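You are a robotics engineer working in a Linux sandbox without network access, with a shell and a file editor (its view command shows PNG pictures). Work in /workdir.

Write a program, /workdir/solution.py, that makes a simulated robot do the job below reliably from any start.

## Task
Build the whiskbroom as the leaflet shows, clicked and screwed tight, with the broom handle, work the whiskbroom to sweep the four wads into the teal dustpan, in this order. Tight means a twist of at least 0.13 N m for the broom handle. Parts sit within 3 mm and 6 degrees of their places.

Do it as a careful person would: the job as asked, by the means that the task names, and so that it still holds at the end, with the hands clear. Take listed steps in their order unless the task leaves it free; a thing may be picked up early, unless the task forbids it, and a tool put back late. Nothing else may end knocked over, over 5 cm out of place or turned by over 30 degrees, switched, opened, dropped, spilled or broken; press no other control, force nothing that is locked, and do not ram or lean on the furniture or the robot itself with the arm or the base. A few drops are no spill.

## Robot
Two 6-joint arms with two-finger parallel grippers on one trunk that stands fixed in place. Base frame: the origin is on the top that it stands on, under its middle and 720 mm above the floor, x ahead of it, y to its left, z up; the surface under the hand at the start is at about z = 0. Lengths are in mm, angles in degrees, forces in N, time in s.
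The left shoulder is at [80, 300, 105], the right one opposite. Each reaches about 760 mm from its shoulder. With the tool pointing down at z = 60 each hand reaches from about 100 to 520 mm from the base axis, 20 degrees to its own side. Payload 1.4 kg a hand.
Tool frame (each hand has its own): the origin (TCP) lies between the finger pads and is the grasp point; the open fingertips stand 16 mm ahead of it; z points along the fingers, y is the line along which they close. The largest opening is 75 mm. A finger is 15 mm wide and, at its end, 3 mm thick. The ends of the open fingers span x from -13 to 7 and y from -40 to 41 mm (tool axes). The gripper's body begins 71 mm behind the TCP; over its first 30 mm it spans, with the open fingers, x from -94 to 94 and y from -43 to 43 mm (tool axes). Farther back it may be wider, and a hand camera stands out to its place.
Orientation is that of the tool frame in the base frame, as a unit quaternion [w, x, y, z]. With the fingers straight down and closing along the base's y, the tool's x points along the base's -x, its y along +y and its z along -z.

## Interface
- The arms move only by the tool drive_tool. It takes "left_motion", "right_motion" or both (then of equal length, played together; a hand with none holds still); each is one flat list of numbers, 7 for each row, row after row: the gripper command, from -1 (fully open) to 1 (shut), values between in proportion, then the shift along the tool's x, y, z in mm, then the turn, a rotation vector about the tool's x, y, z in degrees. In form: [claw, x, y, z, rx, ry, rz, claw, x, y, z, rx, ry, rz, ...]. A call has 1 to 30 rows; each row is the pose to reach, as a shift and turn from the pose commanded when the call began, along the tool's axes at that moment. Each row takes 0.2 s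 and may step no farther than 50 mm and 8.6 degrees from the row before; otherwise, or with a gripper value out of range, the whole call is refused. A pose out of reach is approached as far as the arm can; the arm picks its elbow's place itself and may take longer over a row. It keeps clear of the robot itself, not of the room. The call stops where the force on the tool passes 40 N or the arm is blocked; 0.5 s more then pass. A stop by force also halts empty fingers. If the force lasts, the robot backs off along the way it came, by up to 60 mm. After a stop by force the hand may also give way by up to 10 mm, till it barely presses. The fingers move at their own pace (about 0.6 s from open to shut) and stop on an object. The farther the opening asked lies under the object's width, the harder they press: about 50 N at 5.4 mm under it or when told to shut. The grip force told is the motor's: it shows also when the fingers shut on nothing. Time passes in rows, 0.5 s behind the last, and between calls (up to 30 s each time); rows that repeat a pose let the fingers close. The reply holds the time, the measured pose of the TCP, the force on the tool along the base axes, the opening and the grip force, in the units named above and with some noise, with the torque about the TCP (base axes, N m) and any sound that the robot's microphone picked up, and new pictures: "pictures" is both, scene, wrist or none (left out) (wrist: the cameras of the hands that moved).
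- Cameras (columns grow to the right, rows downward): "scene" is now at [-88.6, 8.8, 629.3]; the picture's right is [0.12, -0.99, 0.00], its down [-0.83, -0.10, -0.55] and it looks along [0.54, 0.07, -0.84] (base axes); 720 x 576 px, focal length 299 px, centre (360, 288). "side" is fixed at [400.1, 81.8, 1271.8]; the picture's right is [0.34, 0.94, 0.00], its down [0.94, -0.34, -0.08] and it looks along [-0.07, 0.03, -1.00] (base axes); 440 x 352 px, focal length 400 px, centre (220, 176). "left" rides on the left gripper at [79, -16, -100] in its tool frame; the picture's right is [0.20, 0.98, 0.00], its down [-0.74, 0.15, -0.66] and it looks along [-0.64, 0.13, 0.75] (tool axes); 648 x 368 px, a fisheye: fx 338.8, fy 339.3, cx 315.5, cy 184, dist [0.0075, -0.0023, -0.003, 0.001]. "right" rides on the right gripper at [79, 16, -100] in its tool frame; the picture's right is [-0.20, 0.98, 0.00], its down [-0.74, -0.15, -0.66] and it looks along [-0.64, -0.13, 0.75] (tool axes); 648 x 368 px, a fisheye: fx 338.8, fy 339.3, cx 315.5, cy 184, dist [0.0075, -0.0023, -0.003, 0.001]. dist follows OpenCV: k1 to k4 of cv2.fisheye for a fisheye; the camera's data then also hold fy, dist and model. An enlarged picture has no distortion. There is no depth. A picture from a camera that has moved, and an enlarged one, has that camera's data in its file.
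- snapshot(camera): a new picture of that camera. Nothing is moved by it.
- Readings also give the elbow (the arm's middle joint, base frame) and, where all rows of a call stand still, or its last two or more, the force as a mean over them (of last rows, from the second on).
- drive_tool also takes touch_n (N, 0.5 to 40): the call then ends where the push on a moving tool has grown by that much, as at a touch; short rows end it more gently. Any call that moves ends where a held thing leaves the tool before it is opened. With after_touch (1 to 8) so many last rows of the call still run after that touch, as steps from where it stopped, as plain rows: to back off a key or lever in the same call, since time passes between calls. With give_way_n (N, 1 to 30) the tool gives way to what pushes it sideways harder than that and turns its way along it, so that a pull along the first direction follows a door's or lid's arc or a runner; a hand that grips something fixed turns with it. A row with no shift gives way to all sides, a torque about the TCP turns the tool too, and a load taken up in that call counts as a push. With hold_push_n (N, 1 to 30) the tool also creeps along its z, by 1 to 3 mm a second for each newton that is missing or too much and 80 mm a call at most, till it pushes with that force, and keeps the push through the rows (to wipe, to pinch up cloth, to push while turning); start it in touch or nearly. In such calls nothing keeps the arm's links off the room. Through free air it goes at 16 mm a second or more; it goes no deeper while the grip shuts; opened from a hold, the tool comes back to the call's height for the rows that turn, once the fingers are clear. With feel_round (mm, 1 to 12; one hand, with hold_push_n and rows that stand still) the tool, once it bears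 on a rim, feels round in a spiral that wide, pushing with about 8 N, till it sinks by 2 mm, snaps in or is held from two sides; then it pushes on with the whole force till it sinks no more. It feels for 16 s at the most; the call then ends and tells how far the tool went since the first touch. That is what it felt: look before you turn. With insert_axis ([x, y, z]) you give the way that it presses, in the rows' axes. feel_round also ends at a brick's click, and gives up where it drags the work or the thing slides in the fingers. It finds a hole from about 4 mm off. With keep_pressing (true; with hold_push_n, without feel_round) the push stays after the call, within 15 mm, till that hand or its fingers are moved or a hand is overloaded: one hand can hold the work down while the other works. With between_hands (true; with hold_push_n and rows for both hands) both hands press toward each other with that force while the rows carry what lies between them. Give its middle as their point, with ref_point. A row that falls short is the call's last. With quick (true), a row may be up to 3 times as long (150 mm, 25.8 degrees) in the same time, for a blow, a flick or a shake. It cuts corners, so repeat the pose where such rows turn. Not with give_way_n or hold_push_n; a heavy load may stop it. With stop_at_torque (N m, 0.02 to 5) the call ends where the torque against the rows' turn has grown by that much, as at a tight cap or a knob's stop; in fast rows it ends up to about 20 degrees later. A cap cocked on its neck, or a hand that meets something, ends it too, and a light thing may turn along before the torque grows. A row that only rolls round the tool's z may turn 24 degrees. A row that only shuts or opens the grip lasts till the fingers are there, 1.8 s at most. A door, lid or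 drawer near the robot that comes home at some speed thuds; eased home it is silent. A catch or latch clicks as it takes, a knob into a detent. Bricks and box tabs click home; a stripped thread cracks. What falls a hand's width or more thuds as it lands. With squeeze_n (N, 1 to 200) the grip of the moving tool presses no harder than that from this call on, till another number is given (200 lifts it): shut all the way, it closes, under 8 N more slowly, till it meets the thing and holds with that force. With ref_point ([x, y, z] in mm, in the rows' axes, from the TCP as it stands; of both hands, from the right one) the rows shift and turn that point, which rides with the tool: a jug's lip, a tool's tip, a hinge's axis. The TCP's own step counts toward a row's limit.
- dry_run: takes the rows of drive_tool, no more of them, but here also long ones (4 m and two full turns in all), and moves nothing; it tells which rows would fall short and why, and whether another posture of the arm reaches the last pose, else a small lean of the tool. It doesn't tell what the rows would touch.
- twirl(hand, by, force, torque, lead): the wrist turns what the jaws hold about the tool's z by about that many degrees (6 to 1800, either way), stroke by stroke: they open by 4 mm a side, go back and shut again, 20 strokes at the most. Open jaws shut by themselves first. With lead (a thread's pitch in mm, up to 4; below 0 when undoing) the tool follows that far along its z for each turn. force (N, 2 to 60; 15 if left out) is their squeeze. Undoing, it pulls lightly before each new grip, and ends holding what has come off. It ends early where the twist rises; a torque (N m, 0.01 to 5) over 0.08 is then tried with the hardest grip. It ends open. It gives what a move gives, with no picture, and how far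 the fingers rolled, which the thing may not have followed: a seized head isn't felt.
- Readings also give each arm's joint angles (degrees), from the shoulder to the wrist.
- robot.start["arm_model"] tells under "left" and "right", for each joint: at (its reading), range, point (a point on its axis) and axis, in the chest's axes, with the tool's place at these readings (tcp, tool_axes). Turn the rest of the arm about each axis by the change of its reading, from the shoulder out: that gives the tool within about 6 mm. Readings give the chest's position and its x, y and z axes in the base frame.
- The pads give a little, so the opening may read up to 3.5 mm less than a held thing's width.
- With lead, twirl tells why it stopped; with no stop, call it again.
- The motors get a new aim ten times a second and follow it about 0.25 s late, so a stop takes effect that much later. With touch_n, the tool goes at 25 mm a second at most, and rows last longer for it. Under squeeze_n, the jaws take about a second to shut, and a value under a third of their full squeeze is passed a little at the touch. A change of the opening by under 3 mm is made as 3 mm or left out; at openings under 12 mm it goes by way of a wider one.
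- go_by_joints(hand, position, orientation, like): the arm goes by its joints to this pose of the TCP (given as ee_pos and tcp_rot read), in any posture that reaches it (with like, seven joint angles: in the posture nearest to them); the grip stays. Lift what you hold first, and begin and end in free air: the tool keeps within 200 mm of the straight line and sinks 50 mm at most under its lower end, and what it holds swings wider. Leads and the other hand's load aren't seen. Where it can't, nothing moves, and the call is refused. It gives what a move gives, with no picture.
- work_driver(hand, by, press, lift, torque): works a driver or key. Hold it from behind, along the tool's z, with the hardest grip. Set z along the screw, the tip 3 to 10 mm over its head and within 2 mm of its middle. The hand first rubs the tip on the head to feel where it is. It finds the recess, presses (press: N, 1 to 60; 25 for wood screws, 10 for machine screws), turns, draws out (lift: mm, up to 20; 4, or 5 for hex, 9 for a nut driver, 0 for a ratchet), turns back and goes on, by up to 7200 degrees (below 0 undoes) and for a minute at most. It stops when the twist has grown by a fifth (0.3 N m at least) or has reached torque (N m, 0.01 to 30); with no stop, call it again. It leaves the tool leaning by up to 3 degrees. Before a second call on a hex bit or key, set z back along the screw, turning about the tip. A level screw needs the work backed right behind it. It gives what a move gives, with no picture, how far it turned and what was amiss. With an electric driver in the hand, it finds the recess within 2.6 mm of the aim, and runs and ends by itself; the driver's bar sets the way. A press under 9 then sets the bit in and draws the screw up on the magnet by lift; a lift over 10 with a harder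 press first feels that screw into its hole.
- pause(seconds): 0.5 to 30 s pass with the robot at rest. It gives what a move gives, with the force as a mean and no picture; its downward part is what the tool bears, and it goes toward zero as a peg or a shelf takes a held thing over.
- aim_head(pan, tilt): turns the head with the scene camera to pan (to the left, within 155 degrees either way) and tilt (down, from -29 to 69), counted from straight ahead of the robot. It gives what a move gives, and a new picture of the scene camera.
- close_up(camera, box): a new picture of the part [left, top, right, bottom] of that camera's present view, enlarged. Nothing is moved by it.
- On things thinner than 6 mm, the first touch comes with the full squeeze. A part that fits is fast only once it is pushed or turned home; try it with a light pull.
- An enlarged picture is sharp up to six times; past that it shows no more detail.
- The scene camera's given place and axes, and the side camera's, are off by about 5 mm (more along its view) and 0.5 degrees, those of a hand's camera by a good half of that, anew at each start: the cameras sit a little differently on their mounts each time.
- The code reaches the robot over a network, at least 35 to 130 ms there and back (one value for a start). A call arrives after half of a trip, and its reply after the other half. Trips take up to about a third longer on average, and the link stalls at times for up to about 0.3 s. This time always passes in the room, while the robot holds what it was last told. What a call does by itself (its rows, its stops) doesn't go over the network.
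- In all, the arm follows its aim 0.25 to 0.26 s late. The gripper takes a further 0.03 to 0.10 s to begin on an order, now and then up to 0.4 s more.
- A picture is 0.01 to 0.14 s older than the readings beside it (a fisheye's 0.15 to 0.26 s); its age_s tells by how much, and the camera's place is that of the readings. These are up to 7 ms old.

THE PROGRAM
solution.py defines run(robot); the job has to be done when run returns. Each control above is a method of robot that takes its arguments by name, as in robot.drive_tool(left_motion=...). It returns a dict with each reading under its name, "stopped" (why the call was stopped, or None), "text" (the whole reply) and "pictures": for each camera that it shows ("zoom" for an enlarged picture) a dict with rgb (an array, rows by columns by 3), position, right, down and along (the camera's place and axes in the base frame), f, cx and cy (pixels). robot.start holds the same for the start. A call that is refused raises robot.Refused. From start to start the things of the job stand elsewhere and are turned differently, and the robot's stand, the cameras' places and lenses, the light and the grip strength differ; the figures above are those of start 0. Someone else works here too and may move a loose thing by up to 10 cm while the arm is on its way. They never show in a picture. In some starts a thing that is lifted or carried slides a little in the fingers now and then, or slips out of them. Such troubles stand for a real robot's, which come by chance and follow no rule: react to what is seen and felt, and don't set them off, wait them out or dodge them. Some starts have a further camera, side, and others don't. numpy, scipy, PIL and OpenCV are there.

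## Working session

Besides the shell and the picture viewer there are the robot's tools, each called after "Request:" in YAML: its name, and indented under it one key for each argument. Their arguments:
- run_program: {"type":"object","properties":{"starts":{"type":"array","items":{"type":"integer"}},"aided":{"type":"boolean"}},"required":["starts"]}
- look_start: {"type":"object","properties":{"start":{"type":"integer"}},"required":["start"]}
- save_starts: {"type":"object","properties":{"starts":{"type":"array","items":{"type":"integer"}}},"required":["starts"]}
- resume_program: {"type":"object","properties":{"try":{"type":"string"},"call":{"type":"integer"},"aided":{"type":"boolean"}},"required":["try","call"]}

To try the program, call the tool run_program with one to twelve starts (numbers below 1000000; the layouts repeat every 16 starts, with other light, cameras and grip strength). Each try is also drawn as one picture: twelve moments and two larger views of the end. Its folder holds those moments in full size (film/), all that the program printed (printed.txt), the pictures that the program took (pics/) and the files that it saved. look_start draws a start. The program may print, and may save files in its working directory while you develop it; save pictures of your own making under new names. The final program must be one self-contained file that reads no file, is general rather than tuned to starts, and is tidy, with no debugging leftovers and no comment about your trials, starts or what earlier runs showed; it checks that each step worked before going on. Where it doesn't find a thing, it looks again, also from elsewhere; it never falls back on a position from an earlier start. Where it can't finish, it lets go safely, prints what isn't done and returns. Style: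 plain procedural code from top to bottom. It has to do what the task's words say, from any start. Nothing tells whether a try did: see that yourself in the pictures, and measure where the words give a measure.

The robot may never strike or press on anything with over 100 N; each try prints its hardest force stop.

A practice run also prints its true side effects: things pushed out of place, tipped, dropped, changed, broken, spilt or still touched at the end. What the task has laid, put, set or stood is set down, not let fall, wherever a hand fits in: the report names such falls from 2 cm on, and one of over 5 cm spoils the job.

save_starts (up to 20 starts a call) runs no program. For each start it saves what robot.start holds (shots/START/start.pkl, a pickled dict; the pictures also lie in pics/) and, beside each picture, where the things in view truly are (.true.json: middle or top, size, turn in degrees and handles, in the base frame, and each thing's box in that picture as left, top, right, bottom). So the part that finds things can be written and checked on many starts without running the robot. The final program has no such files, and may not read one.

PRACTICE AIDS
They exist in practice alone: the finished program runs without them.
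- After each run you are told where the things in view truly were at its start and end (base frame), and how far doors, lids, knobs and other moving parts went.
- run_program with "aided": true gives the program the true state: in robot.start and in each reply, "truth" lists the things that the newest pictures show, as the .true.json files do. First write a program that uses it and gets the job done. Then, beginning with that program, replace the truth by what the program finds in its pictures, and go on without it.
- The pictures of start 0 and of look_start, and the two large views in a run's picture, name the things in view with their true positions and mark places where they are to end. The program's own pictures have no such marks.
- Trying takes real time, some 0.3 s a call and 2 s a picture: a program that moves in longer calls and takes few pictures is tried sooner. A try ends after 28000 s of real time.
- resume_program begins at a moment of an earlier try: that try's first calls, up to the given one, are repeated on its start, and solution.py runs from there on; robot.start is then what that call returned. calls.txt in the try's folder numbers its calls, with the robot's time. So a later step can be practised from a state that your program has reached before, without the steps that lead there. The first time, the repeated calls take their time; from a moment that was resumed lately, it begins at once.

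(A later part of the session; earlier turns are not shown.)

```bash
cd /workdir && cat src/10_math.py src/20_arm.py src/30_shapes.py
```

```text
"""Build the whiskbroom in its jig and sweep the wads into the dustpan.

Lengths are in mm and angles in degrees. A pose is a 4 x 4 matrix. All places are
kept in the kit's frame: its origin is on the table under the middle of the jig,
x points away from the robot, y along the bristle bar to the left, and z up.
Each arm learns where it truly is in that frame from its own camera's pictures.
"""
import math

import cv2
import numpy as np
from scipy.ndimage import minimum_filter1d
from scipy.optimize import least_squares
from scipy.spatial import ConvexHull
from scipy.spatial.distance import cdist


class Trouble(Exception):
    """A step could not be done; the message says which."""


class NoView(Trouble):
    """A camera could not be brought to where it sees a place."""


# ---------------------------------------------------------------- poses

UP = np.array([0.0, 0.0, 1.0])


def unit(v):
    v = np.asarray(v, float)
    return v / np.maximum(np.linalg.norm(v, axis=-1, keepdims=True), 1e-12)


def length(v):
    return float(np.linalg.norm(v))


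def wrap(angle, period=360.0):
    return (angle + period / 2) % period - period / 2


def heading(v):
    return math.degrees(math.atan2(v[1], v[0]))


def angle_between(a, b):
    return math.degrees(math.acos(np.clip(unit(a) @ unit(b), -1, 1)))


def shift(x, y=None, z=None):
    pose = np.eye(4)
    pose[:3, 3] = x if y is None else (x, y, z)
    return pose


def turn(vector):
    pose = np.eye(4)
    pose[:3, :3] = cv2.Rodrigues(np.radians(np.asarray(vector, float)))[0]
    return pose


def turn_x(angle):
    return turn([angle, 0, 0])


def turn_y(angle):
    return turn([0, angle, 0])


def turn_z(angle):
    return turn([0, 0, angle])


def turn_vector(pose):
    """The rotation vector of a pose."""
    r = pose[:3, :3]
    v = np.array([r[2, 1] - r[1, 2], r[0, 2] - r[2, 0], r[1, 0] - r[0, 1]]) / 2
    sine, cosine = length(v), (np.trace(r) - 1) / 2
    if cosine < -0.99:
        return np.degrees(cv2.Rodrigues(np.ascontiguousarray(r))[0].ravel())
    return unit(v) * math.degrees(math.atan2(sine, cosine))


def inverse(pose):
    back = np.eye(4)
    back[:3, :3] = pose[:3, :3].T
    back[:3, 3] = -pose[:3, :3].T @ pose[:3, 3]
    return back


def carry(pose, points):
    return np.asarray(points, float) @ pose[:3, :3].T + pose[:3, 3]


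def nudged(pose, change):
    """The pose shifted and turned about its own origin, along the outer axes."""
    new = pose.copy()
    new[:3, :3] = turn(change[3:6])[:3, :3] @ pose[:3, :3]
    new[:3, 3] += change[:3]
    return new


def change_between(a, b):
    """The change that nudges pose a to pose b."""
    return np.r_[b[:3, 3] - a[:3, 3], turn_vector(b[:3, :3] @ a[:3, :3].T)]


def frame(origin, z, x):
    """The pose with this origin and z axis whose x axis is nearest to x."""
    pose = shift(origin)
    pose[:3, 2] = unit(z)
    pose[:3, 1] = unit(np.cross(z, x))
    pose[:3, 0] = np.cross(pose[:3, 1], pose[:3, 2])
    return pose


def leaning(point, toward, lean):
    """A tool pose with level jaws that leans from straight down toward a heading.

    With a lean above zero the camera is on the lower side.
    """
    return shift(point) @ turn_z(toward) @ turn_y(180 - lean)


# ---------------------------------------------------------------- arm model

SIDE = {"left": 1, "right": -1}
OTHER = {"left": "right", "right": "left"}
JOINT_RANGE = np.array([[-148, 173], [-88, 118], [24, 175], [-88, 88], [2, 178], [-118, 118.0]])
WRIST_TO_TOOL = np.array([44, 0, 166.2])
LINK_MASS = (0, 1.47, 0.98, 0.47, 0.4, 0.7)
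WEIGHTS = {"broom": (1.5, (0, 0, 115)), "dustpan": (1.0, (30, 0, 15))}
JOINT_LEVER = np.array([8, 8, 7, 5, 4, 2.5])
FRICTION_LAG = np.array([0.2, 0.3, 0.35, 0.55, 0.55, 0.65])
STIFFNESS = np.radians([360, 360, 360, 14.5, 11, 10])
PARKED = {"left": np.array([-35, -12, 87, 60, 90, 0.0]), "right": np.array([-10, 0, 75, 60, 90, 0.0])}

# An arm's calibration: base pose, joint offsets, camera mount, sag per N m, play.
BASE, OFFSET, MOUNT, SAG, PLAY = (slice(6 * i, 6 * i + 6) for i in range(5))
CALIBRATION_GUESS = np.r_[-415, -30, [0] * 16, 0, 0.04, 0.03, 0.27, 0.65, 0, -0.1, -0.05, -0.02, -0.03, -0.03, -0.1]
CALIBRATION_DOUBT = np.r_[45, 40, 6, 0.7, 1, 5, 0.01, 0.7, 1, 4, 3, 4, 4, 2.5, 4, 0.25, 0.25, 0.25,
                          0.001, 0.02, 0.04, 0.1, 0.2, 0.001, [0.04] * 6]

arms = {}
world = {}


def links(hand, joints):
    """The poses of the six links and of the tool by the drawing, in the base frame."""
    s = SIDE[hand]
    steps = (shift(60, 300 * s, 104.9) @ turn_z(-s * joints[0]),
             shift(20, 0, 0) @ turn_y(joints[1]),
             shift(0, 0, 264) @ turn_y(joints[2]),
             shift(-60, 0, 245) @ turn_y(joints[3]),
             shift(0, 0, 74) @ turn_x(-s * (joints[4] - 90)),
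             turn_z(-s * joints[5]),
             shift(WRIST_TO_TOOL))
    poses = [steps[0]]
    for step in steps[1:]:
        poses.append(poses[-1] @ step)
    return poses


def drawn_joints(hand, pose):
    """The joint angles for a tool pose, or an array of poses, in the base frame."""
    s = SIDE[hand]
    r = pose[..., :3, :3]
    x, y, z = np.moveaxis(pose[..., :3, 3] - r @ WRIST_TO_TOOL - (60, 300 * s, 104.9), -1, 0)
    swing = np.arctan2(y, x)
    aside = [np.cos(swing) * r[..., 1, i] - np.sin(swing) * r[..., 0, i] for i in range(3)]
    pitch = np.arctan2(np.cos(swing) * r[..., 0, 2] + np.sin(swing) * r[..., 1, 2], r[..., 2, 2]) % (2 * np.pi)
    out, high = np.hypot(x, y) - 20 - 74 * np.sin(pitch), z - 74 * np.cos(pitch)
    forearm = math.hypot(60, 245)
    bend = np.arccos(np.clip((out ** 2 + high ** 2 - 264 ** 2 - forearm ** 2) / (2 * 264 * forearm), -1, 1))
    shoulder = np.arctan2(out, high) - np.arctan2(forearm * np.sin(bend), 264 + forearm * np.cos(bend))
    elbow = bend + math.atan2(60, 245)
    return np.degrees(np.stack([-s * swing, shoulder, elbow, pitch - shoulder - elbow,
                                np.pi / 2 + s * np.arcsin(np.clip(aside[2], -1, 1)),
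                                -s * np.arctan2(aside[0], aside[1])], -1))


def joint_axes(hand, poses):
    s = SIDE[hand]
    return np.array([-s * poses[0][:3, 2], poses[1][:3, 1], poses[2][:3, 1], poses[3][:3, 1],
                     -s * poses[4][:3, 0], -s * poses[5][:3, 2]])


def load_torques(hand, poses):
    """The torque that the weight of the held thing puts on each joint, in N m."""
    name, in_tool = arms[hand].get("held", ("", None))
    if name not in WEIGHTS:
        return np.zeros(6)
    weight, centre = WEIGHTS[name]
    levers = carry(poses[6] @ in_tool, centre) - np.array([pose[:3, 3] for pose in poses[:6]])
    return (joint_axes(hand, poses) * np.cross(levers, -weight * UP)).sum(1) / 1000


def weight_torques(hand, joints):
    """The torque of the weight of the arm and its load on each joint, in N m."""
    poses = links(hand, joints)
    at = np.array([pose[:3, 3] for pose in poses[:6]])
    centres = np.array([at[0], (at[1] + at[2]) / 2, (at[2] + at[3]) / 2, 0.3 * at[3] + 0.7 * at[4],
                        carry(poses[5], [0, 0, 10]), carry(poses[5], [5, 0, 90])])
    levers = np.array([LINK_MASS[i:] @ (centres[i:] - at[i]) for i in range(6)])
    return (joint_axes(hand, poses) * np.cross(levers, -9.81 * UP)).sum(1) / 1000 + load_torques(hand, poses)


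def base_pose(calibration):
    return nudged(np.eye(4), calibration[BASE])


def true_links(hand, joints):
    """Where the links and the tool truly are when the joints read like this."""
    c = arms[hand]["calibration"]
    base = base_pose(c)
    return [base @ pose for pose in links(hand, joints + c[OFFSET] + c[SAG] * weight_torques(hand, joints))]


def lead_for(hand, joints, point, force, torque=(0, 0, 0)):
    """How far each joint's aim must lead for the tool to bear with a force at a point and with a torque."""
    poses = true_links(hand, joints)
    levers = (point - np.array([pose[:3, 3] for pose in poses[:6]])) / 1000
    torques = (joint_axes(hand, poses) * (np.cross(levers, force) + torque)).sum(1)
    return torques * (1 / STIFFNESS + arms[hand]["calibration"][SAG])


def tool_at(hand, joints):
    return true_links(hand, joints)[-1]


def rough_joints(hand, poses):
    """The joint readings for tool poses if the arm did not sag."""
    c = arms[hand]["calibration"]
    return drawn_joints(hand, inverse(base_pose(c)) @ poses) - c[OFFSET]


def joints_for(hand, pose, spare=1.5):
    """The joint readings that truly bring the tool to a pose, or None if it is out of reach."""
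    joints = rough_joints(hand, pose)
    if joint_room(joints) < spare - 1:
        return None
    joints = joints - arms[hand]["calibration"][SAG] * weight_torques(hand, joints)
    return joints if joint_room(joints) >= spare else None


def joint_room(joints):
    """How far the nearest joint is from its end stop; a nearly stretched elbow counts as one."""
    return np.minimum(joints - JOINT_RANGE[:, 0], JOINT_RANGE[:, 1] - joints).min(-1)


def ease(joints):
    """Like the joints' room, but the elbow counts by the reach that it has left."""
    left = 129 * (np.cos(np.radians(5.1)) - np.cos(np.radians(joints[..., 2] - 13.8) / 2))
    return np.minimum(joint_room(joints), 2 * left)


def wrist_reach(joints):
    """How far the wrist is ahead of the first joint's axis; behind it, the robot would take another posture."""
    upper, fore, wrist = np.radians(np.cumsum(joints[1:4]))
    return 20 + 264 * math.sin(upper) + 245 * math.sin(fore) - 60 * math.cos(fore) + 74 * math.sin(wrist)


def read_pose(hand):
    """The tool's pose in the base frame as the motors tell it."""
    reading = world["reading"]
    w, *v = unit(reading[hand + "_tcp_rot"])
    return shift(reading[hand + "_ee_pos"]) @ turn(unit(v) * 2 * math.degrees(math.atan2(length(v), w)))


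def read_joints(hand):
    return drawn_joints(hand, read_pose(hand))


def arm_state(hand):
    """The joint readings, the weight on each joint and the side from which each is pulled."""
    joints = read_joints(hand)
    return joints, weight_torques(hand, joints), arms[hand]["pull"]


def note_aim(hand, aim):
    """Keep track of how a new aim takes up first the friction and then the play of each joint."""
    arm = arms[hand]
    ahead = arm["lag"] + aim - arm["aim"]
    arm["aim"], arm["lag"] = aim, np.clip(ahead, -FRICTION_LAG, FRICTION_LAG)
    arm["pull"] = np.clip(arm["pull"] + (ahead - arm["lag"]) / 0.1, -1, 1)


def tool_in_state(hand, state, c):
    joints, torques, pull = state
    return base_pose(c) @ links(hand, joints + c[OFFSET] + c[SAG] * torques + c[PLAY] * pull)[-1]


def camera_mount(hand, c):
    return nudged(arms[hand]["mount"], c[MOUNT])


def tool_now(hand):
    return tool_in_state(hand, arm_state(hand), arms[hand]["calibration"])


def opening(hand):
    return world["reading"][hand + "_width"]


def recalibrate(hand):
    """Fit the arm's calibration to all camera poses that were measured on the kit, and to nothing else."""
    arm = arms[hand]

    def misfit(c):
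        mount = camera_mount(hand, c)
        rows = [(c - CALIBRATION_GUESS) / CALIBRATION_DOUBT]
        for state, camera, weight in arm["fixes"]:
            row = weight @ change_between(camera, tool_in_state(hand, state, c) @ mount)
            rows.append(row / (1 + row @ row / 20) ** 0.25)
        if "mount seen" in arm:
            rows.append(arm["mount seen"][1] @ change_between(arm["mount seen"][0], mount))
        return np.concatenate(rows)

    fit = least_squares(misfit, arm["calibration"], x_scale=np.minimum(CALIBRATION_DOUBT, 3), max_nfev=8)
    arm["calibration"], arm["doubt"] = fit.x, np.linalg.inv(fit.jac.T @ fit.jac)


def expected_camera(hand, state):
    """Where the calibration puts the hand's camera, and the covariance of that pose."""
    c = arms[hand]["calibration"]
    cameras = [tool_in_state(hand, state, c + d) @ camera_mount(hand, c + d)
               for d in np.vstack([np.zeros(len(c)), 0.001 * np.eye(len(c))])]
    slopes = np.array([change_between(cameras[0], camera) for camera in cameras[1:]]).T / 0.001
    return cameras[0], slopes @ arms[hand]["doubt"] @ slopes.T


# ---------------------------------------------------------------- shapes
# A solid is a convex body: its corners, its planes and its edges with the two faces at each.


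def solid(corners):
    corners = np.asarray(corners, float)
    hull = ConvexHull(corners)
    edges, faces = [], []
    for i, triangle in enumerate(hull.simplices):
        for k, j in enumerate(hull.neighbors[i]):
            if j > i and hull.equations[i, :3] @ hull.equations[j, :3] < 0.9999:
                edges.append(corners[np.delete(triangle, k)])
                faces.append(hull.equations[[i, j], :3])
    return {"corners": corners[hull.vertices], "planes": np.unique(hull.equations.round(5), axis=0),
            "edges": np.array(edges), "faces": np.array(faces)}


def block(xs, ys, zs):
    return solid([(x, y, z) for x in xs for y in ys for z in zs])


def box(half_x, half_y, z0, z1, x=0.0, y=0.0):
    return block((x - half_x, x + half_x), (y - half_y, y + half_y), (z0, z1))


def circle(radius, z, sides=24):
    a = np.arange(sides) * 2 * np.pi / sides
    return np.c_[radius * np.cos(a), radius * np.sin(a), np.full(sides, z)]


def drum(*rings, sides=24):
    """A round solid through rings given as (radius, z)."""
    return solid(np.vstack([circle(radius, z, sides) for radius, z in rings]))


def outline(points):
    """The edges of a closed polygon."""
    points = np.asarray(points, float)
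    return np.stack([points, np.roll(points, -1, 0)], 1)


def rectangle(half_x, half_y, z, x=0.0, y=0.0):
    return outline([(x + a * half_x, y + b * half_y, z) for a, b in ((-1, -1), (1, -1), (1, 1), (-1, 1))])


def placed_planes(shape, pose):
    """The planes of each solid of a shape that stands at a pose."""
    out = []
    for body in shape:
        normals = body["planes"][:, :3] @ pose[:3, :3].T
        out.append(np.c_[normals, body["planes"][:, 3] - normals @ pose[:3, 3]])
    return out


def ray_span(planes, origin, rays):
    """How far along each ray it enters and leaves a solid."""
    slope = rays @ planes[:, :3].T
    slope[np.abs(slope) < 1e-9] = 1e-9
    t = -(planes[:, :3] @ origin + planes[:, 3]) / slope
    return np.where(slope < 0, t, -1e9).max(1), np.where(slope > 0, t, 1e9).min(1)


def hidden(solids, eye, points, depth=0.7):
    """Which points lie behind one of the solids as seen from the eye."""
    far = np.linalg.norm(points - eye, axis=1)
    rays = (points - eye) / far[:, None]
    out = np.zeros(len(points), bool)
    for planes in solids:
        enter, leave = ray_span(planes, eye, rays)
        out |= np.minimum(leave, far) - np.maximum(enter, 0) > depth
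    return out


def gaps(solids, points):
    """About how far each point is from the nearest of the solids; below zero inside one."""
    firsts = np.cumsum([0] + [len(planes) for planes in solids[:-1]])
    planes = np.vstack(solids)
    return np.maximum.reduceat(points @ planes[:, :3].T + planes[:, 3], firsts, axis=1).min(1)


def finger_shape(width, side, pad=0.0):
    """One finger in the tool's frame: a plate that is given by x, thickness and z of its corners."""
    pieces = (((6.5, 3, 15.5), (-6.5, 3, 15.5), (-55, 18, -38), (-55, 25, -69), (9.5, 25, -69), (8, 14, -30)),
              ((-55, 18, -38), (-94, 24, -51), (-94, 25, -69), (-55, 25, -69)))
    return [solid([(x + math.copysign(pad, x), side * (width / 2 + y), z + pad)
                   for x, thick, z in piece for y in (-pad, thick + pad)]) for piece in pieces]


def gripper_shape(width, pad=1.5):
    return [block((-96, 9), (-46, 46), (-200, -60))] + finger_shape(width, 1, pad) + finger_shape(width, -1, pad)


UPPER_ARM = box(32, 32, 0, 264)
FOREARM = box(30, 30, 0, 270, x=-60)

# The kit.
MAT_TOP = 9.3
BAR_TOP = 101.0
HOLDER_TOP = 41.3
SLOTS = [25.5 * (i - 2.5) for i in range(6)]
HOLDERS = [(x, y) for x in (-150, -40) for y in (155, 215, 275)]
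MAT = box(119.8, 299.6, 0, MAT_TOP, x=-90.1)
POSTS = [box(23.8, 8.85, MAT_TOP, 97, y=y) for y in (-88.85, 88.85)]
HOLDER_BLOCKS = [box(12, 16.8, MAT_TOP, HOLDER_TOP, x, y) for x, y in HOLDERS]
BAR = [box(15, 88, 89, BAR_TOP)]
BAR_LINES = np.vstack([rectangle(15, 88, BAR_TOP)] + [rectangle(5.9, 10.85, BAR_TOP, y=y) for y in SLOTS])
GRID_LINES = np.array([[(-30.4 + 50 * i, -295, MAT_TOP), (-30.4 + 50 * i, 295, MAT_TOP)] for i in range(-3, 2)]
                      + [[(-205, 29.6 + 50 * i, MAT_TOP), (25, 29.6 + 50 * i, MAT_TOP)] for i in range(-6, 6)])
MAT_LINES = rectangle(119.8, 299.6, MAT_TOP, x=-90.1)
HANDLE_PEG = (-95, -190, MAT_TOP)
SPARE_PEG = box(8, 8, MAT_TOP, 21, -95, -265)
LEAFLET = [solid([(x, y, z) for x, z in ((-9, 0), (183, 270), (198, 0), (198, 270)) for y in (-217, 217)])]
WALL = [block((-300, 800), (-100, 0), (0, 900))]
NEAREST_WALL = -455

# The parts, each with its origin in the middle of its underside as it stands in the broom.
TUFT = [solid(np.vstack([box(5.45, 11.75, 1, 2)["corners"], box(4.75, 10.05, 70, 70.7)["corners"]])), box(5.8, 10.7, 70.7, 84.3),
        solid(np.vstack([box(9, 12.2, 84.3, 95.5)["corners"], box(7.5, 10.7, 96, 97)["corners"]]))]
SHOULDER = [solid([(x, side * y, z) for x in (-15, 15) for side in (-1, 1)
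                   for y, z in ((83, 0), (83, 16), (69, 26.5), (16, 47.7))]),
            drum((12, 47.7), (12, 54)), drum((5, 54), (5, 74.8), (3.8, 76), sides=12)]
COLLAR = [drum((14.5, 0), (14.5, 12))]
HANDLE = [drum((10.5, 0), (10.5, 59.8)), drum((8.5, 59.8), (8.5, 113.7), (7.25, 115))]
SLEEVE = [drum((12.6, 0), (12.6, 47))]
RING = shift(0, 0, 19) @ turn_y(90)
CAP = [drum((12.5, 0), (12.5, 11.5), (10.5, 13.5)),
       {**solid(carry(RING, drum((6.8, -1.75), (7.75, 0), (6.8, 1.75), sides=16)["corners"])), "ring": True}]
BRISTLE_REACH = 76.0
BROOM_IN_JIG = shift(0, 0, 16.7)
BROOM = [solid(body["corners"] + (0, 0, seat - 16.7)) for shape, seat in (
    (SHOULDER[:2], 101), (BAR, 0), ([box(6, BRISTLE_REACH, 0.7, 72.3)], 16.7), (COLLAR, 155), (HANDLE[:1], 167.5),
    (SLEEVE, 227.3), (CAP[:1], 274.7), ([drum((7.75, 13.5), (7.75, 26.7), sides=8)], 274.7)) for body in shape]

# The dustpan has its origin under the middle of its back wall and its mouth toward x.
LIP, CREST, PAN_INSIDE = 130.0, 87.0, 91.5
PAN_HANDLE = shift(0, 0, 41) @ turn_y(-84.3)
PAN = [block((-2, CREST), (-94, 94), (0, 3)),
       solid([(x, y, z) for x, z in ((LIP, 0), (CREST, 0), (CREST, 7.6)) for y in (-94, 94)]),
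       block((-2.2, 0.3), (-94, 94), (0, 48)),
       *(solid([(x, side * y, z) for x, z in ((-2, 0), (-2, 48), (49, 48), (119, 3), (119, 0)) for y in (PAN_INSIDE, 94)])
         for side in (-1, 1)),
       solid(carry(PAN_HANDLE, drum((9.5, 0), (11.5, 40), (10.5, 116), (5, 128), sides=12)["corners"]))]
WAD = [drum((8, 0), (15, 8), (15, 19), (8, 27), sides=8)]


def holes(radius, *heights):
    return np.vstack([outline(circle(radius, z, 16)) for z in heights])


def part(shape, colours, lines=np.zeros((0, 2, 3)), lying=()):
    """What a thing looks like: its solids with their colours, further lines on it, and how it may rest."""
    corners = np.vstack([body["corners"] for body in shape])
    bulk = np.vstack([body["corners"] for body in shape if "ring" not in body])
    centre = (bulk.min(0) + bulk.max(0)) / 2
    rests = [tip @ shift(-centre) for tip in [np.eye(4), *lying]]
    return {"shape": shape, "colours": colours, "lines": lines, "centre": centre,
            "radius": np.linalg.norm(corners - centre, axis=1).max(),
            "rests": [shift(0, 0, -carry(rest, corners)[:, 2].min()) @ rest for rest in rests]}


TUFTS = [f"tuft {i + 1}" for i in range(6)]
WADS = [f"{colour} wad" for colour in ("amber", "red", "purple", "green")]
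PARTS = {"bar": part(BAR, ["orange"], BAR_LINES[4:]),
         "shoulder": part(SHOULDER, ["orange"] * 3, rectangle(10.7, 78, 0), [turn_y(90)]),
         "collar": part(COLLAR, ["teal"], holes(5.8, 0, 12), [turn_y(90)]),
         "handle": part(HANDLE, ["white"] * 2, lying=[turn_y(91)]),
         "sleeve": part(SLEEVE, ["black"], holes(9.1, 0, 47), [turn_y(90)]),
         "cap": part(CAP, ["teal"] * 2, holes(9.1, 0),
                     [turn_y(tip) @ turn_z(spin) for tip in (90, 124) for spin in (0, 45, 90, 135)]),
         **{name: part(TUFT, ["brown", "black", "black"], lying=[turn_y(88), turn_x(90)]) for name in TUFTS},
         "broom": part(BROOM, ["orange"] * 3 + ["brown", "teal", "white", "black", "teal", "teal"],
                       lying=[turn_y(90), turn_y(-90)]),
         "dustpan": part(PAN, ["teal", "slate"] + ["teal"] * 4),
         **{name: part(WAD, name.split()[:1]) for name in WADS}}
```

```bash
cd /workdir && cat src/70_fetch.py | head -300
```

```text
# ---------------------------------------------------------------- fetching parts


def study_from_here(hand, target, radius):
    """A picture of a place; a wide one from the same spot tells where exactly the camera is."""
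    recalibrate(hand)
    view, wide = take_picture(hand, target, radius), take_picture(hand)
    if fix_on_kit(wide):
        view["camera"] = wide["camera"]
    return view


def study(hand, target, radius, distance, toward=None, **options):
    go_to_look(hand, target, radius, distance, toward, **options)
    return study_from_here(hand, target, radius)


def direction_of(view, target):
    return unit(target - view["camera"][:3, 3])


def inspect(hand, name):
    """Look closely at a part from two sides, or more if it fits badly; tells whether it is near where it was last seen."""
    radius, views, fit = PARTS[name]["radius"], [], 0
    for side in (-45, 45, 0, 100, -100):
        middle = middle_of(name, pose_of(name))
        toward = carry(turn_z(heading(middle - true_links(hand, PARKED[hand])[0][:3, 3]) + side), (1, 0, -1))
        try:
            views.append(study(hand, middle, radius + 20, 130 + 1.3 * radius, toward, but=[name],
                               apart=[direction_of(view, middle) for view in views]))
        except NoView:
            continue
        if len(views) > 1:
            pose, fit = best_pose(name, views, middle, [world["things"].pop(name)["pose"]])
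            if fit < 0.45:
                return False
            put_part(name, pose)
            if len(views) == 4 or fit > 0.66 and length(middle_of(name, pose) - middle) < 15:
                break
    if fit < 0.5:
        del world["things"][name]
    return fit >= 0.5


def search(name):
    """Find a part anew, first near where it was last seen and then all over the table."""
    world["things"].pop(name, None)
    world["in holder"].discard(name)
    last = world["last seen"][name]
    areas = [(x, y) for x in (-200, 0) for y in (-350, -120, 120, 350)]
    areas.sort(key=lambda area: length(area - last[:2]))
    for centre, radius in [(last[:2], 140), (last[:2], 250)] + [(area, 180) for area in areas]:
        hand = "left" if centre[1] > 0 else "right"
        park(OTHER[hand])
        put_thing("parts' space", [drum((radius, 0), (radius, 80))], shift(*centre, 0))
        world["searches"] += 1
        views = []
        for around in (-110, 0, 110):
            toward = carry(turn_z(around + wrap(37 * world["searches"], 90)), (0.45, 0, -1))
            try:
                views.append(study(hand, (*centre, 12), radius, 170 + 0.6 * radius, toward, slack=15))
            except NoView:
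                continue
        del world["things"]["parts' space"]
        if len(views) > 1:
            find_parts([name], views, centre, radius)
        if name in world["things"]:
            return
    raise Trouble(f"the {name} was not found")


def last_look(hand, name):
    """The small motion that brings a part from where it was seen to where it shows now; None if it is gone."""
    pose = pose_of(name)
    middle = middle_of(name, pose)
    views = [take_picture(hand, middle, PARTS[name]["radius"] + 15)]
    doubt = np.array([1.5, 1.5, 0.7, 0.2, 0.2, 1])
    motion, share = fit_edges(views, {name: pose}, shift(middle), doubt, 3)
    moved = climb(name, patches(name, views, middle), pose, [0, 1])[1]
    other, other_share = fit_edges(views, {name: moved}, shift(middle), doubt, 3)
    if other_share > share + 0.17:
        motion, share = other @ moved @ inverse(pose), other_share
    return motion if share > 0.25 and length(carry(motion, middle) - middle) < 6 else None


def take(hand, name, tool, width):
    """Close the fingers on a part at a pose of the tool, after a last look at it."""
    world["tried"].append(tool)
    set_jaws(hand, width + SPARE_WIDTH)
    travel(hand, joints_along(hand, [backed(tool)])[0])
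    rest(hand)
    arms[hand]["taken from"] = [] if name in world["in holder"] else [pose_of(name)]
    world["in holder"].discard(name)
    motion = last_look(hand, name)
    if motion is None:
        raise Trouble(f"the {name} is not where it was seen")
    pose, tool = motion @ pose_of(name), motion @ tool
    glide(hand, backed(tool, 8), 6)
    settle(hand, backed(tool, 8), tool, np.zeros(3), 1.2)
    set_jaws(hand, 0)
    gripped = opening(hand)
    if abs(gripped - width + 1) > (7 if name == "dustpan" else 4):
        set_jaws(hand, width + SPARE_WIDTH)
        glide(hand, backed(tool))
        raise Trouble(f"the fingers missed the {name}: they shut to {gripped} mm")
    arms[hand]["gripped"], arms[hand]["troubles"] = gripped, 0
    off_middle = carry(inverse(tool_now(hand)), tool[:3, 3])[1]
    hold(hand, name, shift(-off_middle * tool[:3, 1]) @ pose)


def tool_for(hand, pose):
    """The tool's pose that brings the held part to a pose."""
    return pose @ inverse(arms[hand]["held"][1])


def release(hand, pose):
    """Open the fingers on a part that rests at a pose and take the hand away."""
    name, tool = held(hand)[0], tool_now(hand)
    let_go(hand, opening(hand) + SPARE_WIDTH, pose)
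    on_stick = name in ("handle", "sleeve", "cap", "broom") and pose[2, 2] > 0.9 and tool[2, 3] > 150
    glide(hand, tool @ shift(0, 0, -35) if on_stick else backed(tool), 6)


def set_down(hand, pose):
    """Stand the held part at a pose and take the hand away."""
    travel(hand, joints_along(hand, [shift(0, 0, 18) @ tool_for(hand, pose)])[0])
    rest(hand)
    check_hold(hand, [take_picture(hand, middle_of(*held(hand)), PARTS[held(hand)[0]]["radius"] + 10)])
    tool = tool_for(hand, pose)
    glide(hand, shift(0, 0, 5) @ tool, 4)
    glide(hand, shift(0, 0, -0.7) @ tool, 1.5)
    release(hand, pose)


def put_aside(hand):
    """Set the held part down at a free place or where it was taken from, tipped up a little if the grip needs that."""
    name = held(hand)[0]
    near_floor, in_air = clearance_test(hand, FLOORS), clearance_test(hand)
    around = hand_balls(opening(hand) + SPARE_WIDTH)
    floors = [planes for floor in FLOORS for planes in world["things"][floor]["planes"]]
    rests = [place["pose"] @ twin for place in spare_stations(name) for twin in world["grips"][name]["twins"]]
    for tip, pose in [(0, pose) for pose in rests + arms[hand]["taken from"]] + [(tip, pose) for tip in (12, 24, 36) for pose in rests]:
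        if tip:
            axis = unit(np.cross(UP, tool_for(hand, pose)[:3, 2]))
            middle = shift(middle_of(name, pose))
            pose = middle @ turn(tip * axis) @ inverse(middle) @ pose
            pose = shift(0, 0, -height_over_ground(name, pose)) @ pose
        tool = tool_for(hand, pose)
        if (gaps(floors, carry(tool, around[:, :3])) - around[:, 3]).min() > -0.5:
            joints = [joints_for(hand, step, 3) for step in (tool, shift(0, 0, 18) @ tool, backed(tool))]
            if all(step is not None for step in joints) and min(near_floor(joints[0]), in_air(joints[1])) > 5:
                return set_down(hand, pose)
    raise Trouble(f"no place was found to put the {name} down")


def held(hand):
    return arms[hand]["held"][0], held_pose(hand)


def check_hold(hand, views):
    """Measure how the part sits in the fingers; if it fits badly where it was, try where it may have slid."""
    name, pose = held(hand)
    tool = tool_now(hand)

    def fit(start):
        motion, share = fit_edges(views, {name: start}, tool, np.array([3, 1, 3, 1, 5, 1.0]), 5)
        return (share + colour_match(name, views, motion @ start)) / 2, motion @ start

    score, fitted = fit(pose)
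    if length(fitted[:3, 3] - pose[:3, 3]) > 2.5:
        score, fitted = fit(fitted)
    if score < 0.95 * arms[hand].get("best score", 1):
        slides = [shift(x, 0, z) @ turn_y(tip) for x in (-7, 0, 7) for z in (-3, 4, 11) for tip in range(-20, 21, 4)]
        small = patches(name, views, middle_of(name, pose))
        seeds = sorted((tool @ slide @ inverse(tool) @ pose for slide in slides), key=lambda seed: -colour_score(name, small, seed))
        other_score, other = max((fit(seed) for seed in seeds[:8]), key=lambda result: result[0])
        if other_score > score + 0.06:
            score, fitted = fit(other)
    arms[hand]["best score"] = max(score, arms[hand].get("best score", 0))
    hold(hand, name, fitted)
    return score


def choose_hand(name, goal):
    """The nearer hand, unless the other one does better; a hand that watches the slots stays there if it can."""
    near = "left" if middle_of(name, pose_of(name))[1] > 0 else "right"
    far, easy = OTHER[near], 7.5 if name in TUFTS else 1000
    if name in TUFTS and arms[far]["watching"] and effort(near, name, goal) < easy:
        return near
    park(far)
    near_effort = effort(near, name, goal)
    if near_effort < easy:
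        return near
    park(near)
    if effort(far, name, goal) < near_effort:
        return far
    if near_effort < np.inf:
        return near
    if name not in world["in holder"]:
        del world["things"][name]
    raise Trouble(f"neither hand found a way to take the {name}")


def fetch(hand, name, goal):
    """Take a part so that it can be brought to its station."""
    for _ in range(4):
        if name not in world["in holder"] and not inspect(hand, name):
            raise Trouble(f"the {name} is not where it was seen")
        here = lifting_station(name)
        tool, width, pose, at_goal, _ = plan_move(hand, name, here, goal)
        if at_goal:
            put_part(name, pose_of(name) @ inverse(pose) @ goal["pose"])
        take(hand, name, tool, width)
        glide(hand, here["moves"][0] @ tool_now(hand), 6)
        if at_goal:
            return
        set_down(hand, pose)
    raise Trouble(f"the {name} could not be taken the right way")


# ---------------------------------------------------------------- fitting parts


def post_watcher(hand, joint, radius):
    """Bring the other hand's camera to where it sees the work from the side and is out of the way."""
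    name, tool = held(hand)[0], tool_now(hand)
    staying = hand == "left" and name in TUFTS
    body = carry(tool, block((-120, 120), (-65, 65), (-200, -20))["corners"])
    put_thing("work space", [block((-250, 60), (-140, 140), (0, 330)) if staying else drum((60, 0), (60, 330)),
                             solid(np.vstack([body, body - (JOINTS[name][1] + 10) * UP]))])
    across = heading(tool[:3, 2]) + 90 * SIDE[hand]
    sight = carry(turn_z(across if hand == "left" else min(across, -35)), (1, 0, -0.35))
    try:
        study(OTHER[hand], joint, radius, 260 if staying else 210, sight, slack=15, but=world["built"])
    finally:
        del world["things"]["work space"]
    arms[OTHER[hand]]["watching"] = True


def look_at_broom(hand, point, radius):
    """A picture of the broom round a point; it corrects the arm's idea of where the broom stands.

    One edge of the thin stud is easily taken for the other, so a poor fit is tried from both sides as well.
    """
    view = take_picture(hand, point, radius)

    def fit(aside):
        start = shift(aside * unit(np.cross(UP, direction_of(view, point))))
        built = {name: start @ pose_of(name) for name in world["built"]}
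        motion, share = fit_edges([view], built, shift(point), np.array([1.5, 1.5, 1.5, 0.4, 0.4, 0.4]), 3)
        return share - 0.2 * bool(aside), share, motion @ start

    fits = [fit(0)]
    if fits[0][0] < 0.6 and "shoulder" in world["built"]:
        fits += [fit(aside) for aside in (-4, 4, -8, 8)]
    _, view["share"], motion = max(fits, key=lambda result: result[0])
    if view["share"] > 0.25:
        view["camera"] = inverse(motion) @ view["camera"]
        arms[hand]["calibration"][:3] -= carry(motion, point) - point
    return view


def watch_joint(hand, joint, radius):
    """Measure with both cameras where the held part is over the broom."""
    views = [look_at_broom(side, joint, radius) for side in (hand, OTHER[hand])]
    check_hold(hand, views)
    name, pose = held(hand)
    if name == "cap":
        hold(hand, name, fit_edges(views, {name: pose}, pose, np.array([0.2, 0.2, 0.2, 0.2, 0.2, 10]), 1.5)[0] @ pose)


def bearing(hand, tool, point, force):
    """The joint aims with which the tool, touching at a pose, bears straight down at a point."""
    joints = joints_along(hand, [shift(0, 0, -0.12 * force) @ tool])[0]
    return np.clip(joints + lead_for(hand, joints, point, -force * UP), JOINT_RANGE[:, 0] + 1, JOINT_RANGE[:, 1] - 1)


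def push(hand, tool, point, force):
    """Bear down on a point and ease off again; tells whether something snapped home."""
    shares = (0, 0.25, 0.5, 0.75, 0.9, 1, 1, 1, 1, 0.6, 0.3, 0)
    play(hand, [bearing(hand, tool, point, force * share) for share in shares])
    return "snap" in world["heard"] or "click" in world["heard"]


def lower(hand, pose, way, lead, step):
    """Take the held part straight down from a pose, with the joints' lead that brought it there."""
    depths = np.r_[np.linspace(0, way, int(abs(way) / step) + 2)[1:], way]
    play(hand, list(aims_along(hand, [tool_for(hand, shift(0, 0, -depth) @ pose) for depth in depths]) + lead))


def enter(hand, seat, entry, radius, least):
    """Bring the held part's underside onto what takes it, by least mm or more, and give the joints' lead.

    entry is the way from their first meeting to the seat. A tuft is lined up above its neighbours' heads.
    After a miss, the aim makes up for the side to which the part drifted.
    """
    name = arms[hand]["held"][0]
    rim = shift(0, 0, entry) @ seat
    hover = 16 if name in TUFTS else 2.5
    travel(hand, joints_along(hand, [tool_for(hand, shift(0, 0, hover + 8) @ rim)])[0])
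```

```bash
cd /workdir && cat src/70_fetch.py | tail -n +301; cat src/90_run.py
```

```text
    look = carry(rim, (0, 0, radius / 3))
    if not arms[OTHER[hand]]["watching"]:
        post_watcher(hand, look, radius)
    rest(hand)
    watch_joint(hand, look, radius)
    glide(hand, tool_for(hand, shift(0, 0, hover + 6.5) @ rim), 4)
    lead, aside, within = None, np.zeros(2), 1.2 if name in TUFTS + ["shoulder"] else 0.7
    for attempt in range(7):
        over = shift(*aside, hover) @ rim
        lead = settle(hand, tool_for(hand, shift(0, 0, 6.5) @ over), tool_for(hand, over), arms[hand]["held"][1][:3, 3],
                      0.5, shake=1, lead=lead)
        watch_joint(hand, look, radius)
        off = change_between(over, held_pose(hand))
        if length(off[:2]) < within + 0.1 * attempt and abs(off[5]) < 2.5 + attempt:
            lower(hand, over, hover + 6.5, lead, 2)
            if name in TUFTS:
                watch_joint(hand, look, radius)
            off = change_between(rim, held_pose(hand))
            if off[2] < -least and length(off[:2]) < 3.5:
                return lead
            aside = np.clip(aside - 0.5 * off[:2], -within, within)
            lower(hand, held_pose(hand), off[2] - hover - 6.5, lead, 4)
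    raise Trouble(f"the {name} did not go on")


# ---------------------------------------------------------------- building the broom

# For each part: the height of its seat, the way that it goes in to get there, how far it must go
# in without a push, the size of the view on the joint, and the pushes with which it snaps home.
JOINTS = {**{name: (16.7, 84.3, 4, 76, (17, 24, 30)) for name in TUFTS},
          "shoulder": (101, 12.7, 4, 90, (20, 26, 32)),
          "collar": (155, 22, 4, 35, ()),
          "handle": (167.5, 9.5, 3.3, 45, ()),
          "sleeve": (227.3, 55.2, 3.5, 45, ()),
          "cap": (274.7, 7.8, 2, 30, (12, 17, 24))}
SLOT_OF = dict(zip(TUFTS, (2, 1, 0, 3, 4, 5)))
ORDER = TUFTS + ["shoulder", "collar", "handle", "sleeve", "cap"]
TUFT_DROP = 18
LEAST_TWIST = 0.17


def holder_of(name):
    return next((hand for hand in SIDE if arms[hand].get("held", [None])[0] == name), None)


def seat_of(name):
    return shift(0, SLOTS[SLOT_OF[name]] if name in TUFTS else 0, JOINTS[name][0])


def seat_station(name):
    if name in TUFTS:
        return station(shift(0, 0, TUFT_DROP) @ seat_of(name), shift(0, 0, 92), weak=np.inf)
    above = shift(0, 0, JOINTS[name][1] + 11)
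    wobbles = [above @ seat_of(name) @ turn(6 * axis) @ inverse(seat_of(name)) for axis in [*np.eye(3), *-np.eye(3)]]
    turns = {"handle": [turn_z(-30), turn_z(-60), turn_z(-90)], "cap": wobbles}
    return station(seat_of(name), above, *turns.get(name, ()), weak=3, steepest=60 if name == "cap" else 180)


def put_on(name):
    """Fetch a part and let it down on the broom as far as it goes without a push."""
    height, entry, least, radius, _ = JOINTS[name]
    if holder_of(name) is None:
        if name not in world["things"]:
            search(name)
        world["hand"] = choose_hand(name, seat_station(name))
        fetch(world["hand"], name, seat_station(name))
    hand, seat = world["hand"], seat_of(name)
    lead = enter(hand, seat, entry, radius, least)
    world["heard"], world["grip"] = "", shift(0, 0, -height) @ tool_for(hand, seat)
    if name != "handle":
        lower(hand, shift(0, 0, entry - 6.5) @ seat, entry - 6.5 - TUFT_DROP * (name in TUFTS), lead, 5 if name in TUFTS else 3)
    if name in TUFTS and held_pose(hand)[2, 3] > height + TUFT_DROP + 5:
        raise Trouble(f"the {name} stuck on its way down")
    world["put on"] = name


def height_seen(hand, name, pose, radius):
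    """How high a part that is about at a pose on the broom truly sits, or None if it is not there."""
    view = look_at_broom(hand, pose[:3, 3] + 2.5 * UP if name == "handle" else middle_of(name, pose), radius)
    motion, share = fit_edges([view], {name: pose}, pose, np.array([0.3, 0.3, 3, 0.5, 0.5, 0.01]), 2.5)
    return (motion @ pose)[2, 3] if share > 0.3 else None


def check_seat(hand, name, seat, within):
    """Make sure by looking that a part that has been let go sits on its seat; else it is to be fetched anew."""
    radius = JOINTS[name][3]
    seen = height_seen(OTHER[hand], name, seat, radius) if arms[OTHER[hand]]["watching"] else None
    for side in (-1, 1):
        if seen is None or abs(seen - seat[2, 3]) > within:
            go_to_look(hand, middle_of(name, seat), radius, 170, (1, 0.5 * side, -0.6), but=[name])
            seen = height_seen(hand, name, seat, radius)
    if seen is None or abs(seen - seat[2, 3]) > within:
        world["put on"] = None
        raise Trouble(f"the {name} does not sit home")


def press_tuft(hand, name, seat):
    """Let a tuft go in its slot and press it home with the shut fingertips."""
    if holder_of(name):
        let_go(hand, opening(hand) + 10, seat)
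        glide(hand, shift(0, 0, 20) @ tool_now(hand), 6)
    if hand == "right":
        park("left")
    set_jaws(hand, 0)
    if opening(hand) > 3:
        raise Trouble(f"the fingers caught on the {name}")
    head, tip = carry(seat, (0, 0, 97)), np.array([5, 0, 15.5])
    clearance, options = clearance_test(hand, [name]), []
    for toward in range(-90, 91, 15):
        for lean in range(12, 50, 6):
            top = leaning(head, toward, lean) @ shift(-tip)
            joints = joints_for(hand, shift(0, 0, 22) @ top, 3)
            if joints is not None and clearance(joints) > 8:
                room = joint_room(joints + lead_for(hand, joints, head, -24 * UP))
                options.append((np.abs(joints - read_joints(hand)).max() / 25 + lean / 15 + max(0, 3 - room), toward, top))
    if not options:
        raise Trouble(f"the {hand} hand found no way to press the {name}")
    top = min(options, key=lambda option: option[0])[2]
    for _ in range(2):
        travel(hand, joints_along(hand, [shift(0, 0, 22) @ top])[0])
        glide(hand, shift(0, 0, 10) @ top, 5)
        settle(hand, shift(0, 0, 10) @ top, shift(0, 0, 3) @ top, tip, 1.5)
        snapped = any(push(hand, top, head, force) for force in JOINTS[name][4])
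        glide(hand, shift(0, 0, 30) @ top, 6)
        if snapped:
            return
    check_seat(hand, name, seat, 0.6)


def snap_on(hand, name, seat):
    """Push a part home until it clicks; a weak grip is first changed for a firm one."""
    if holder_of(name) and arms[hand]["gripped"] < 15:
        release(hand, shift(0, 0, max(0, held_pose(hand)[2, 3] - seat[2, 3])) @ seat)
    if not holder_of(name):
        park(OTHER[hand])
        here = station(pose_of(name), shift(0, 0, JOINTS[name][1] + 11), weak=np.inf, steepest=55)
        take(hand, name, *plan_move(hand, name, here, here)[:2])
    if not any(push(hand, tool_for(hand, seat), seat[:3, 3], force) for force in JOINTS[name][4]):
        world["put on"] = None
        raise Trouble(f"the {name} did not click")
    release(hand, seat)


def slide_on(hand, name, seat):
    """Bring a loose fit to rest on its seat."""
    if holder_of(name):
        push(hand, tool_for(hand, seat), seat[:3, 3], 6)
        release(hand, seat)
    check_seat(hand, name, seat, 2.5)


def stroke_ends(hand, grip):
    """The angles round the stud between which the hand can carry its grip with room to spare."""
    clearance = clearance_test(hand, ("shoulder", "collar", "handle"), 41)

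    def farthest(angles):
        for angle, beyond in zip(angles, angles[1:]):
            joints = joints_for(hand, turn_z(beyond) @ grip)
            if joints is None or ease(joints) < 7 or clearance(joints) < 8:
                return angle
        return angles[-1]

    return max(farthest(range(-45, 45, 5)), -25), min(farthest(range(-45, -135, -5)), -65)


def screw_on(hand, name, seat):
    """Turn the handle down its stud, stroke by stroke with the whole hand going round it, until it is tight."""
    park(OTHER[hand])
    grip = world["grip"]
    if holder_of(name):
        height = held_pose(hand)[2, 3]
        note_release(hand, held_pose(hand))
    else:
        height = pose_of(name)[2, 3]
        set_jaws(hand, 39)
        travel(hand, joints_along(hand, [shift(0, 0, height) @ grip @ shift(0, 0, -35)])[0])
        glide(hand, shift(0, 0, height) @ grip, 5)
        set_jaws(hand, 0, 40)
    begin_at, end_at = stroke_ends(hand, shift(0, 0, height) @ grip)
    angle, twists, tight, unseen = 0, world.setdefault("twists", []), 0, 0
    for _ in range(2400 // (begin_at - end_at)):
        angles = np.r_[np.linspace(angle, end_at, (angle - end_at) // 4 + 2), end_at]
        poses = [shift(0, 0, height + (a - angle) * 1.5 / 360) @ turn_z(a) @ grip for a in angles]
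        follow(hand, poses, np.array([bearing(hand, pose, height * UP, 3.5) - joints_for(hand, pose, 0.8) for pose in poses]))
        twists.append(world["reading"][hand + "_moment"][2])
        set_jaws(hand, 39)
        seen = height_seen(hand, name, shift(0, 0, max(height - 0.4, seat[2, 3])), 28)
        height, unseen = (height, unseen + 1) if seen is None else (seen, 0)
        put_part(name, shift(0, 0, height))
        tight += twists[-1] > np.percentile(twists, 30) + LEAST_TWIST and height < seat[2, 3] + 2
        angle = begin_at if tight < 2 else (begin_at + end_at) // 2
        angles = np.r_[np.linspace(end_at, angle, (angle - end_at) // 7 + 2), angle]
        follow(hand, [shift(0, 0, height) @ turn_z(a) @ grip for a in angles])
        if tight == 2 or unseen == 2:
            break
        set_jaws(hand, 0, 40)
    set_jaws(hand, 39)
    glide(hand, tool_now(hand) @ shift(0, 0, -35), 6)
    if tight < 2:
        if not inspect(hand, name) or length(pose_of(name)[:2, 3]) > 10:
            world["put on"] = None
        raise Trouble("the handle did not get tight")
    put_part(name, seat)


def add_part(name):
    """Fetch a part, put it on the broom and make it fast."""
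    if world["put on"] != name:
        put_on(name)
    fasten = press_tuft if name in TUFTS else screw_on if name == "handle" else snap_on if JOINTS[name][4] else slide_on
    fasten(world["hand"], name, seat_of(name))
    world["built"].append(name)


# ---------------------------------------------------------------- the job


def get_clear(hand):
    """After a trouble, note what has slipped from the fingers and take the hand out of tight places."""
    arm = arms[hand]
    rest(hand)
    arm["watching"] = False
    if "held" in arm:
        name, pose = held(hand)
        if opening(hand) < arm["gripped"] - 4:
            note_release(hand, pose)
            del world["things"][name]
            world["put on"] = None
        elif name == world["put on"]:
            release(hand, pose)
        elif length(pose[:2, 3]) < 90:
            clear = sum(JOINTS[name][:2]) + 24 if name in JOINTS else 115
            glide(hand, shift(0, 0, max(0, clear - pose[2, 3])) @ tool_now(hand), 4)
    elif arm["claw"] > 0.9 and opening(hand) > 3:
        set_jaws(hand, opening(hand) + 20)
        glide(hand, tool_now(hand) @ shift(0, 0, -35), 6)
    if clearance_test(hand)(read_joints(hand)) < 3 and "held" not in arm:
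        glide(hand, backed(tool_now(hand)), 6)


def recover():
    """Park the empty hands; a part that gives trouble twice in one grip is put down to be taken anew."""
    for hand in SIDE:
        get_clear(hand)
        recalibrate(hand)
    for hand in sorted(SIDE, key=lambda hand: "held" in arms[hand]):
        if "held" in arms[hand]:
            arms[hand]["troubles"] += 1
            if arms[hand]["troubles"] % 2 == 0:
                put_aside(hand)
        if "held" not in arms[hand]:
            park(hand)


def persist(step, *arguments):
    """Try a step again after troubles."""
    for attempt in range(14):
        try:
            if attempt:
                recover()
            return step(*arguments)
        except Trouble as trouble:
            print(trouble)
    raise Trouble("giving up after fourteen attempts")


def withdraw():
    """Put down whatever is still held and park both arms."""
    for hand in SIDE:
        for _ in range(2):
            try:
                get_clear(hand)
                if "held" in arms[hand]:
                    put_aside(hand)
                park(hand)
                break
            except Trouble as trouble:
                print(trouble)


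def finish_broom():
    """From here on the built parts count as one thing that stands in the jig."""
    for name in world["built"]:
        del world["things"][name]
    put_part("broom", BROOM_IN_JIG)
    world["in holder"].add("broom")
    world["built"], world["put on"] = [], None


def get_ready():
    """Calibrate both arms on the kit and find the loose parts."""
    rise()
    persist(find_kit, "left")
    persist(park, "left")
    persist(find_kit, "right")
    persist(find_loose_parts)
    for name in LOOSE:
        if name not in world["things"]:
            persist(search, name)


def run(robot):
    begin(robot)
    undone = ["fitting the " + name for name in ORDER] + ["sweeping"]
    try:
        get_ready()
        for name in ORDER:
            persist(add_part, name)
            undone.pop(0)
        finish_broom()
        persist(sweep_wads)
        undone.pop(0)
    except Trouble as trouble:
        print(trouble)
    withdraw()
    print("Not done: " + ", ".join(undone) if undone else "The broom is built and all four wads are in the dustpan.")
```

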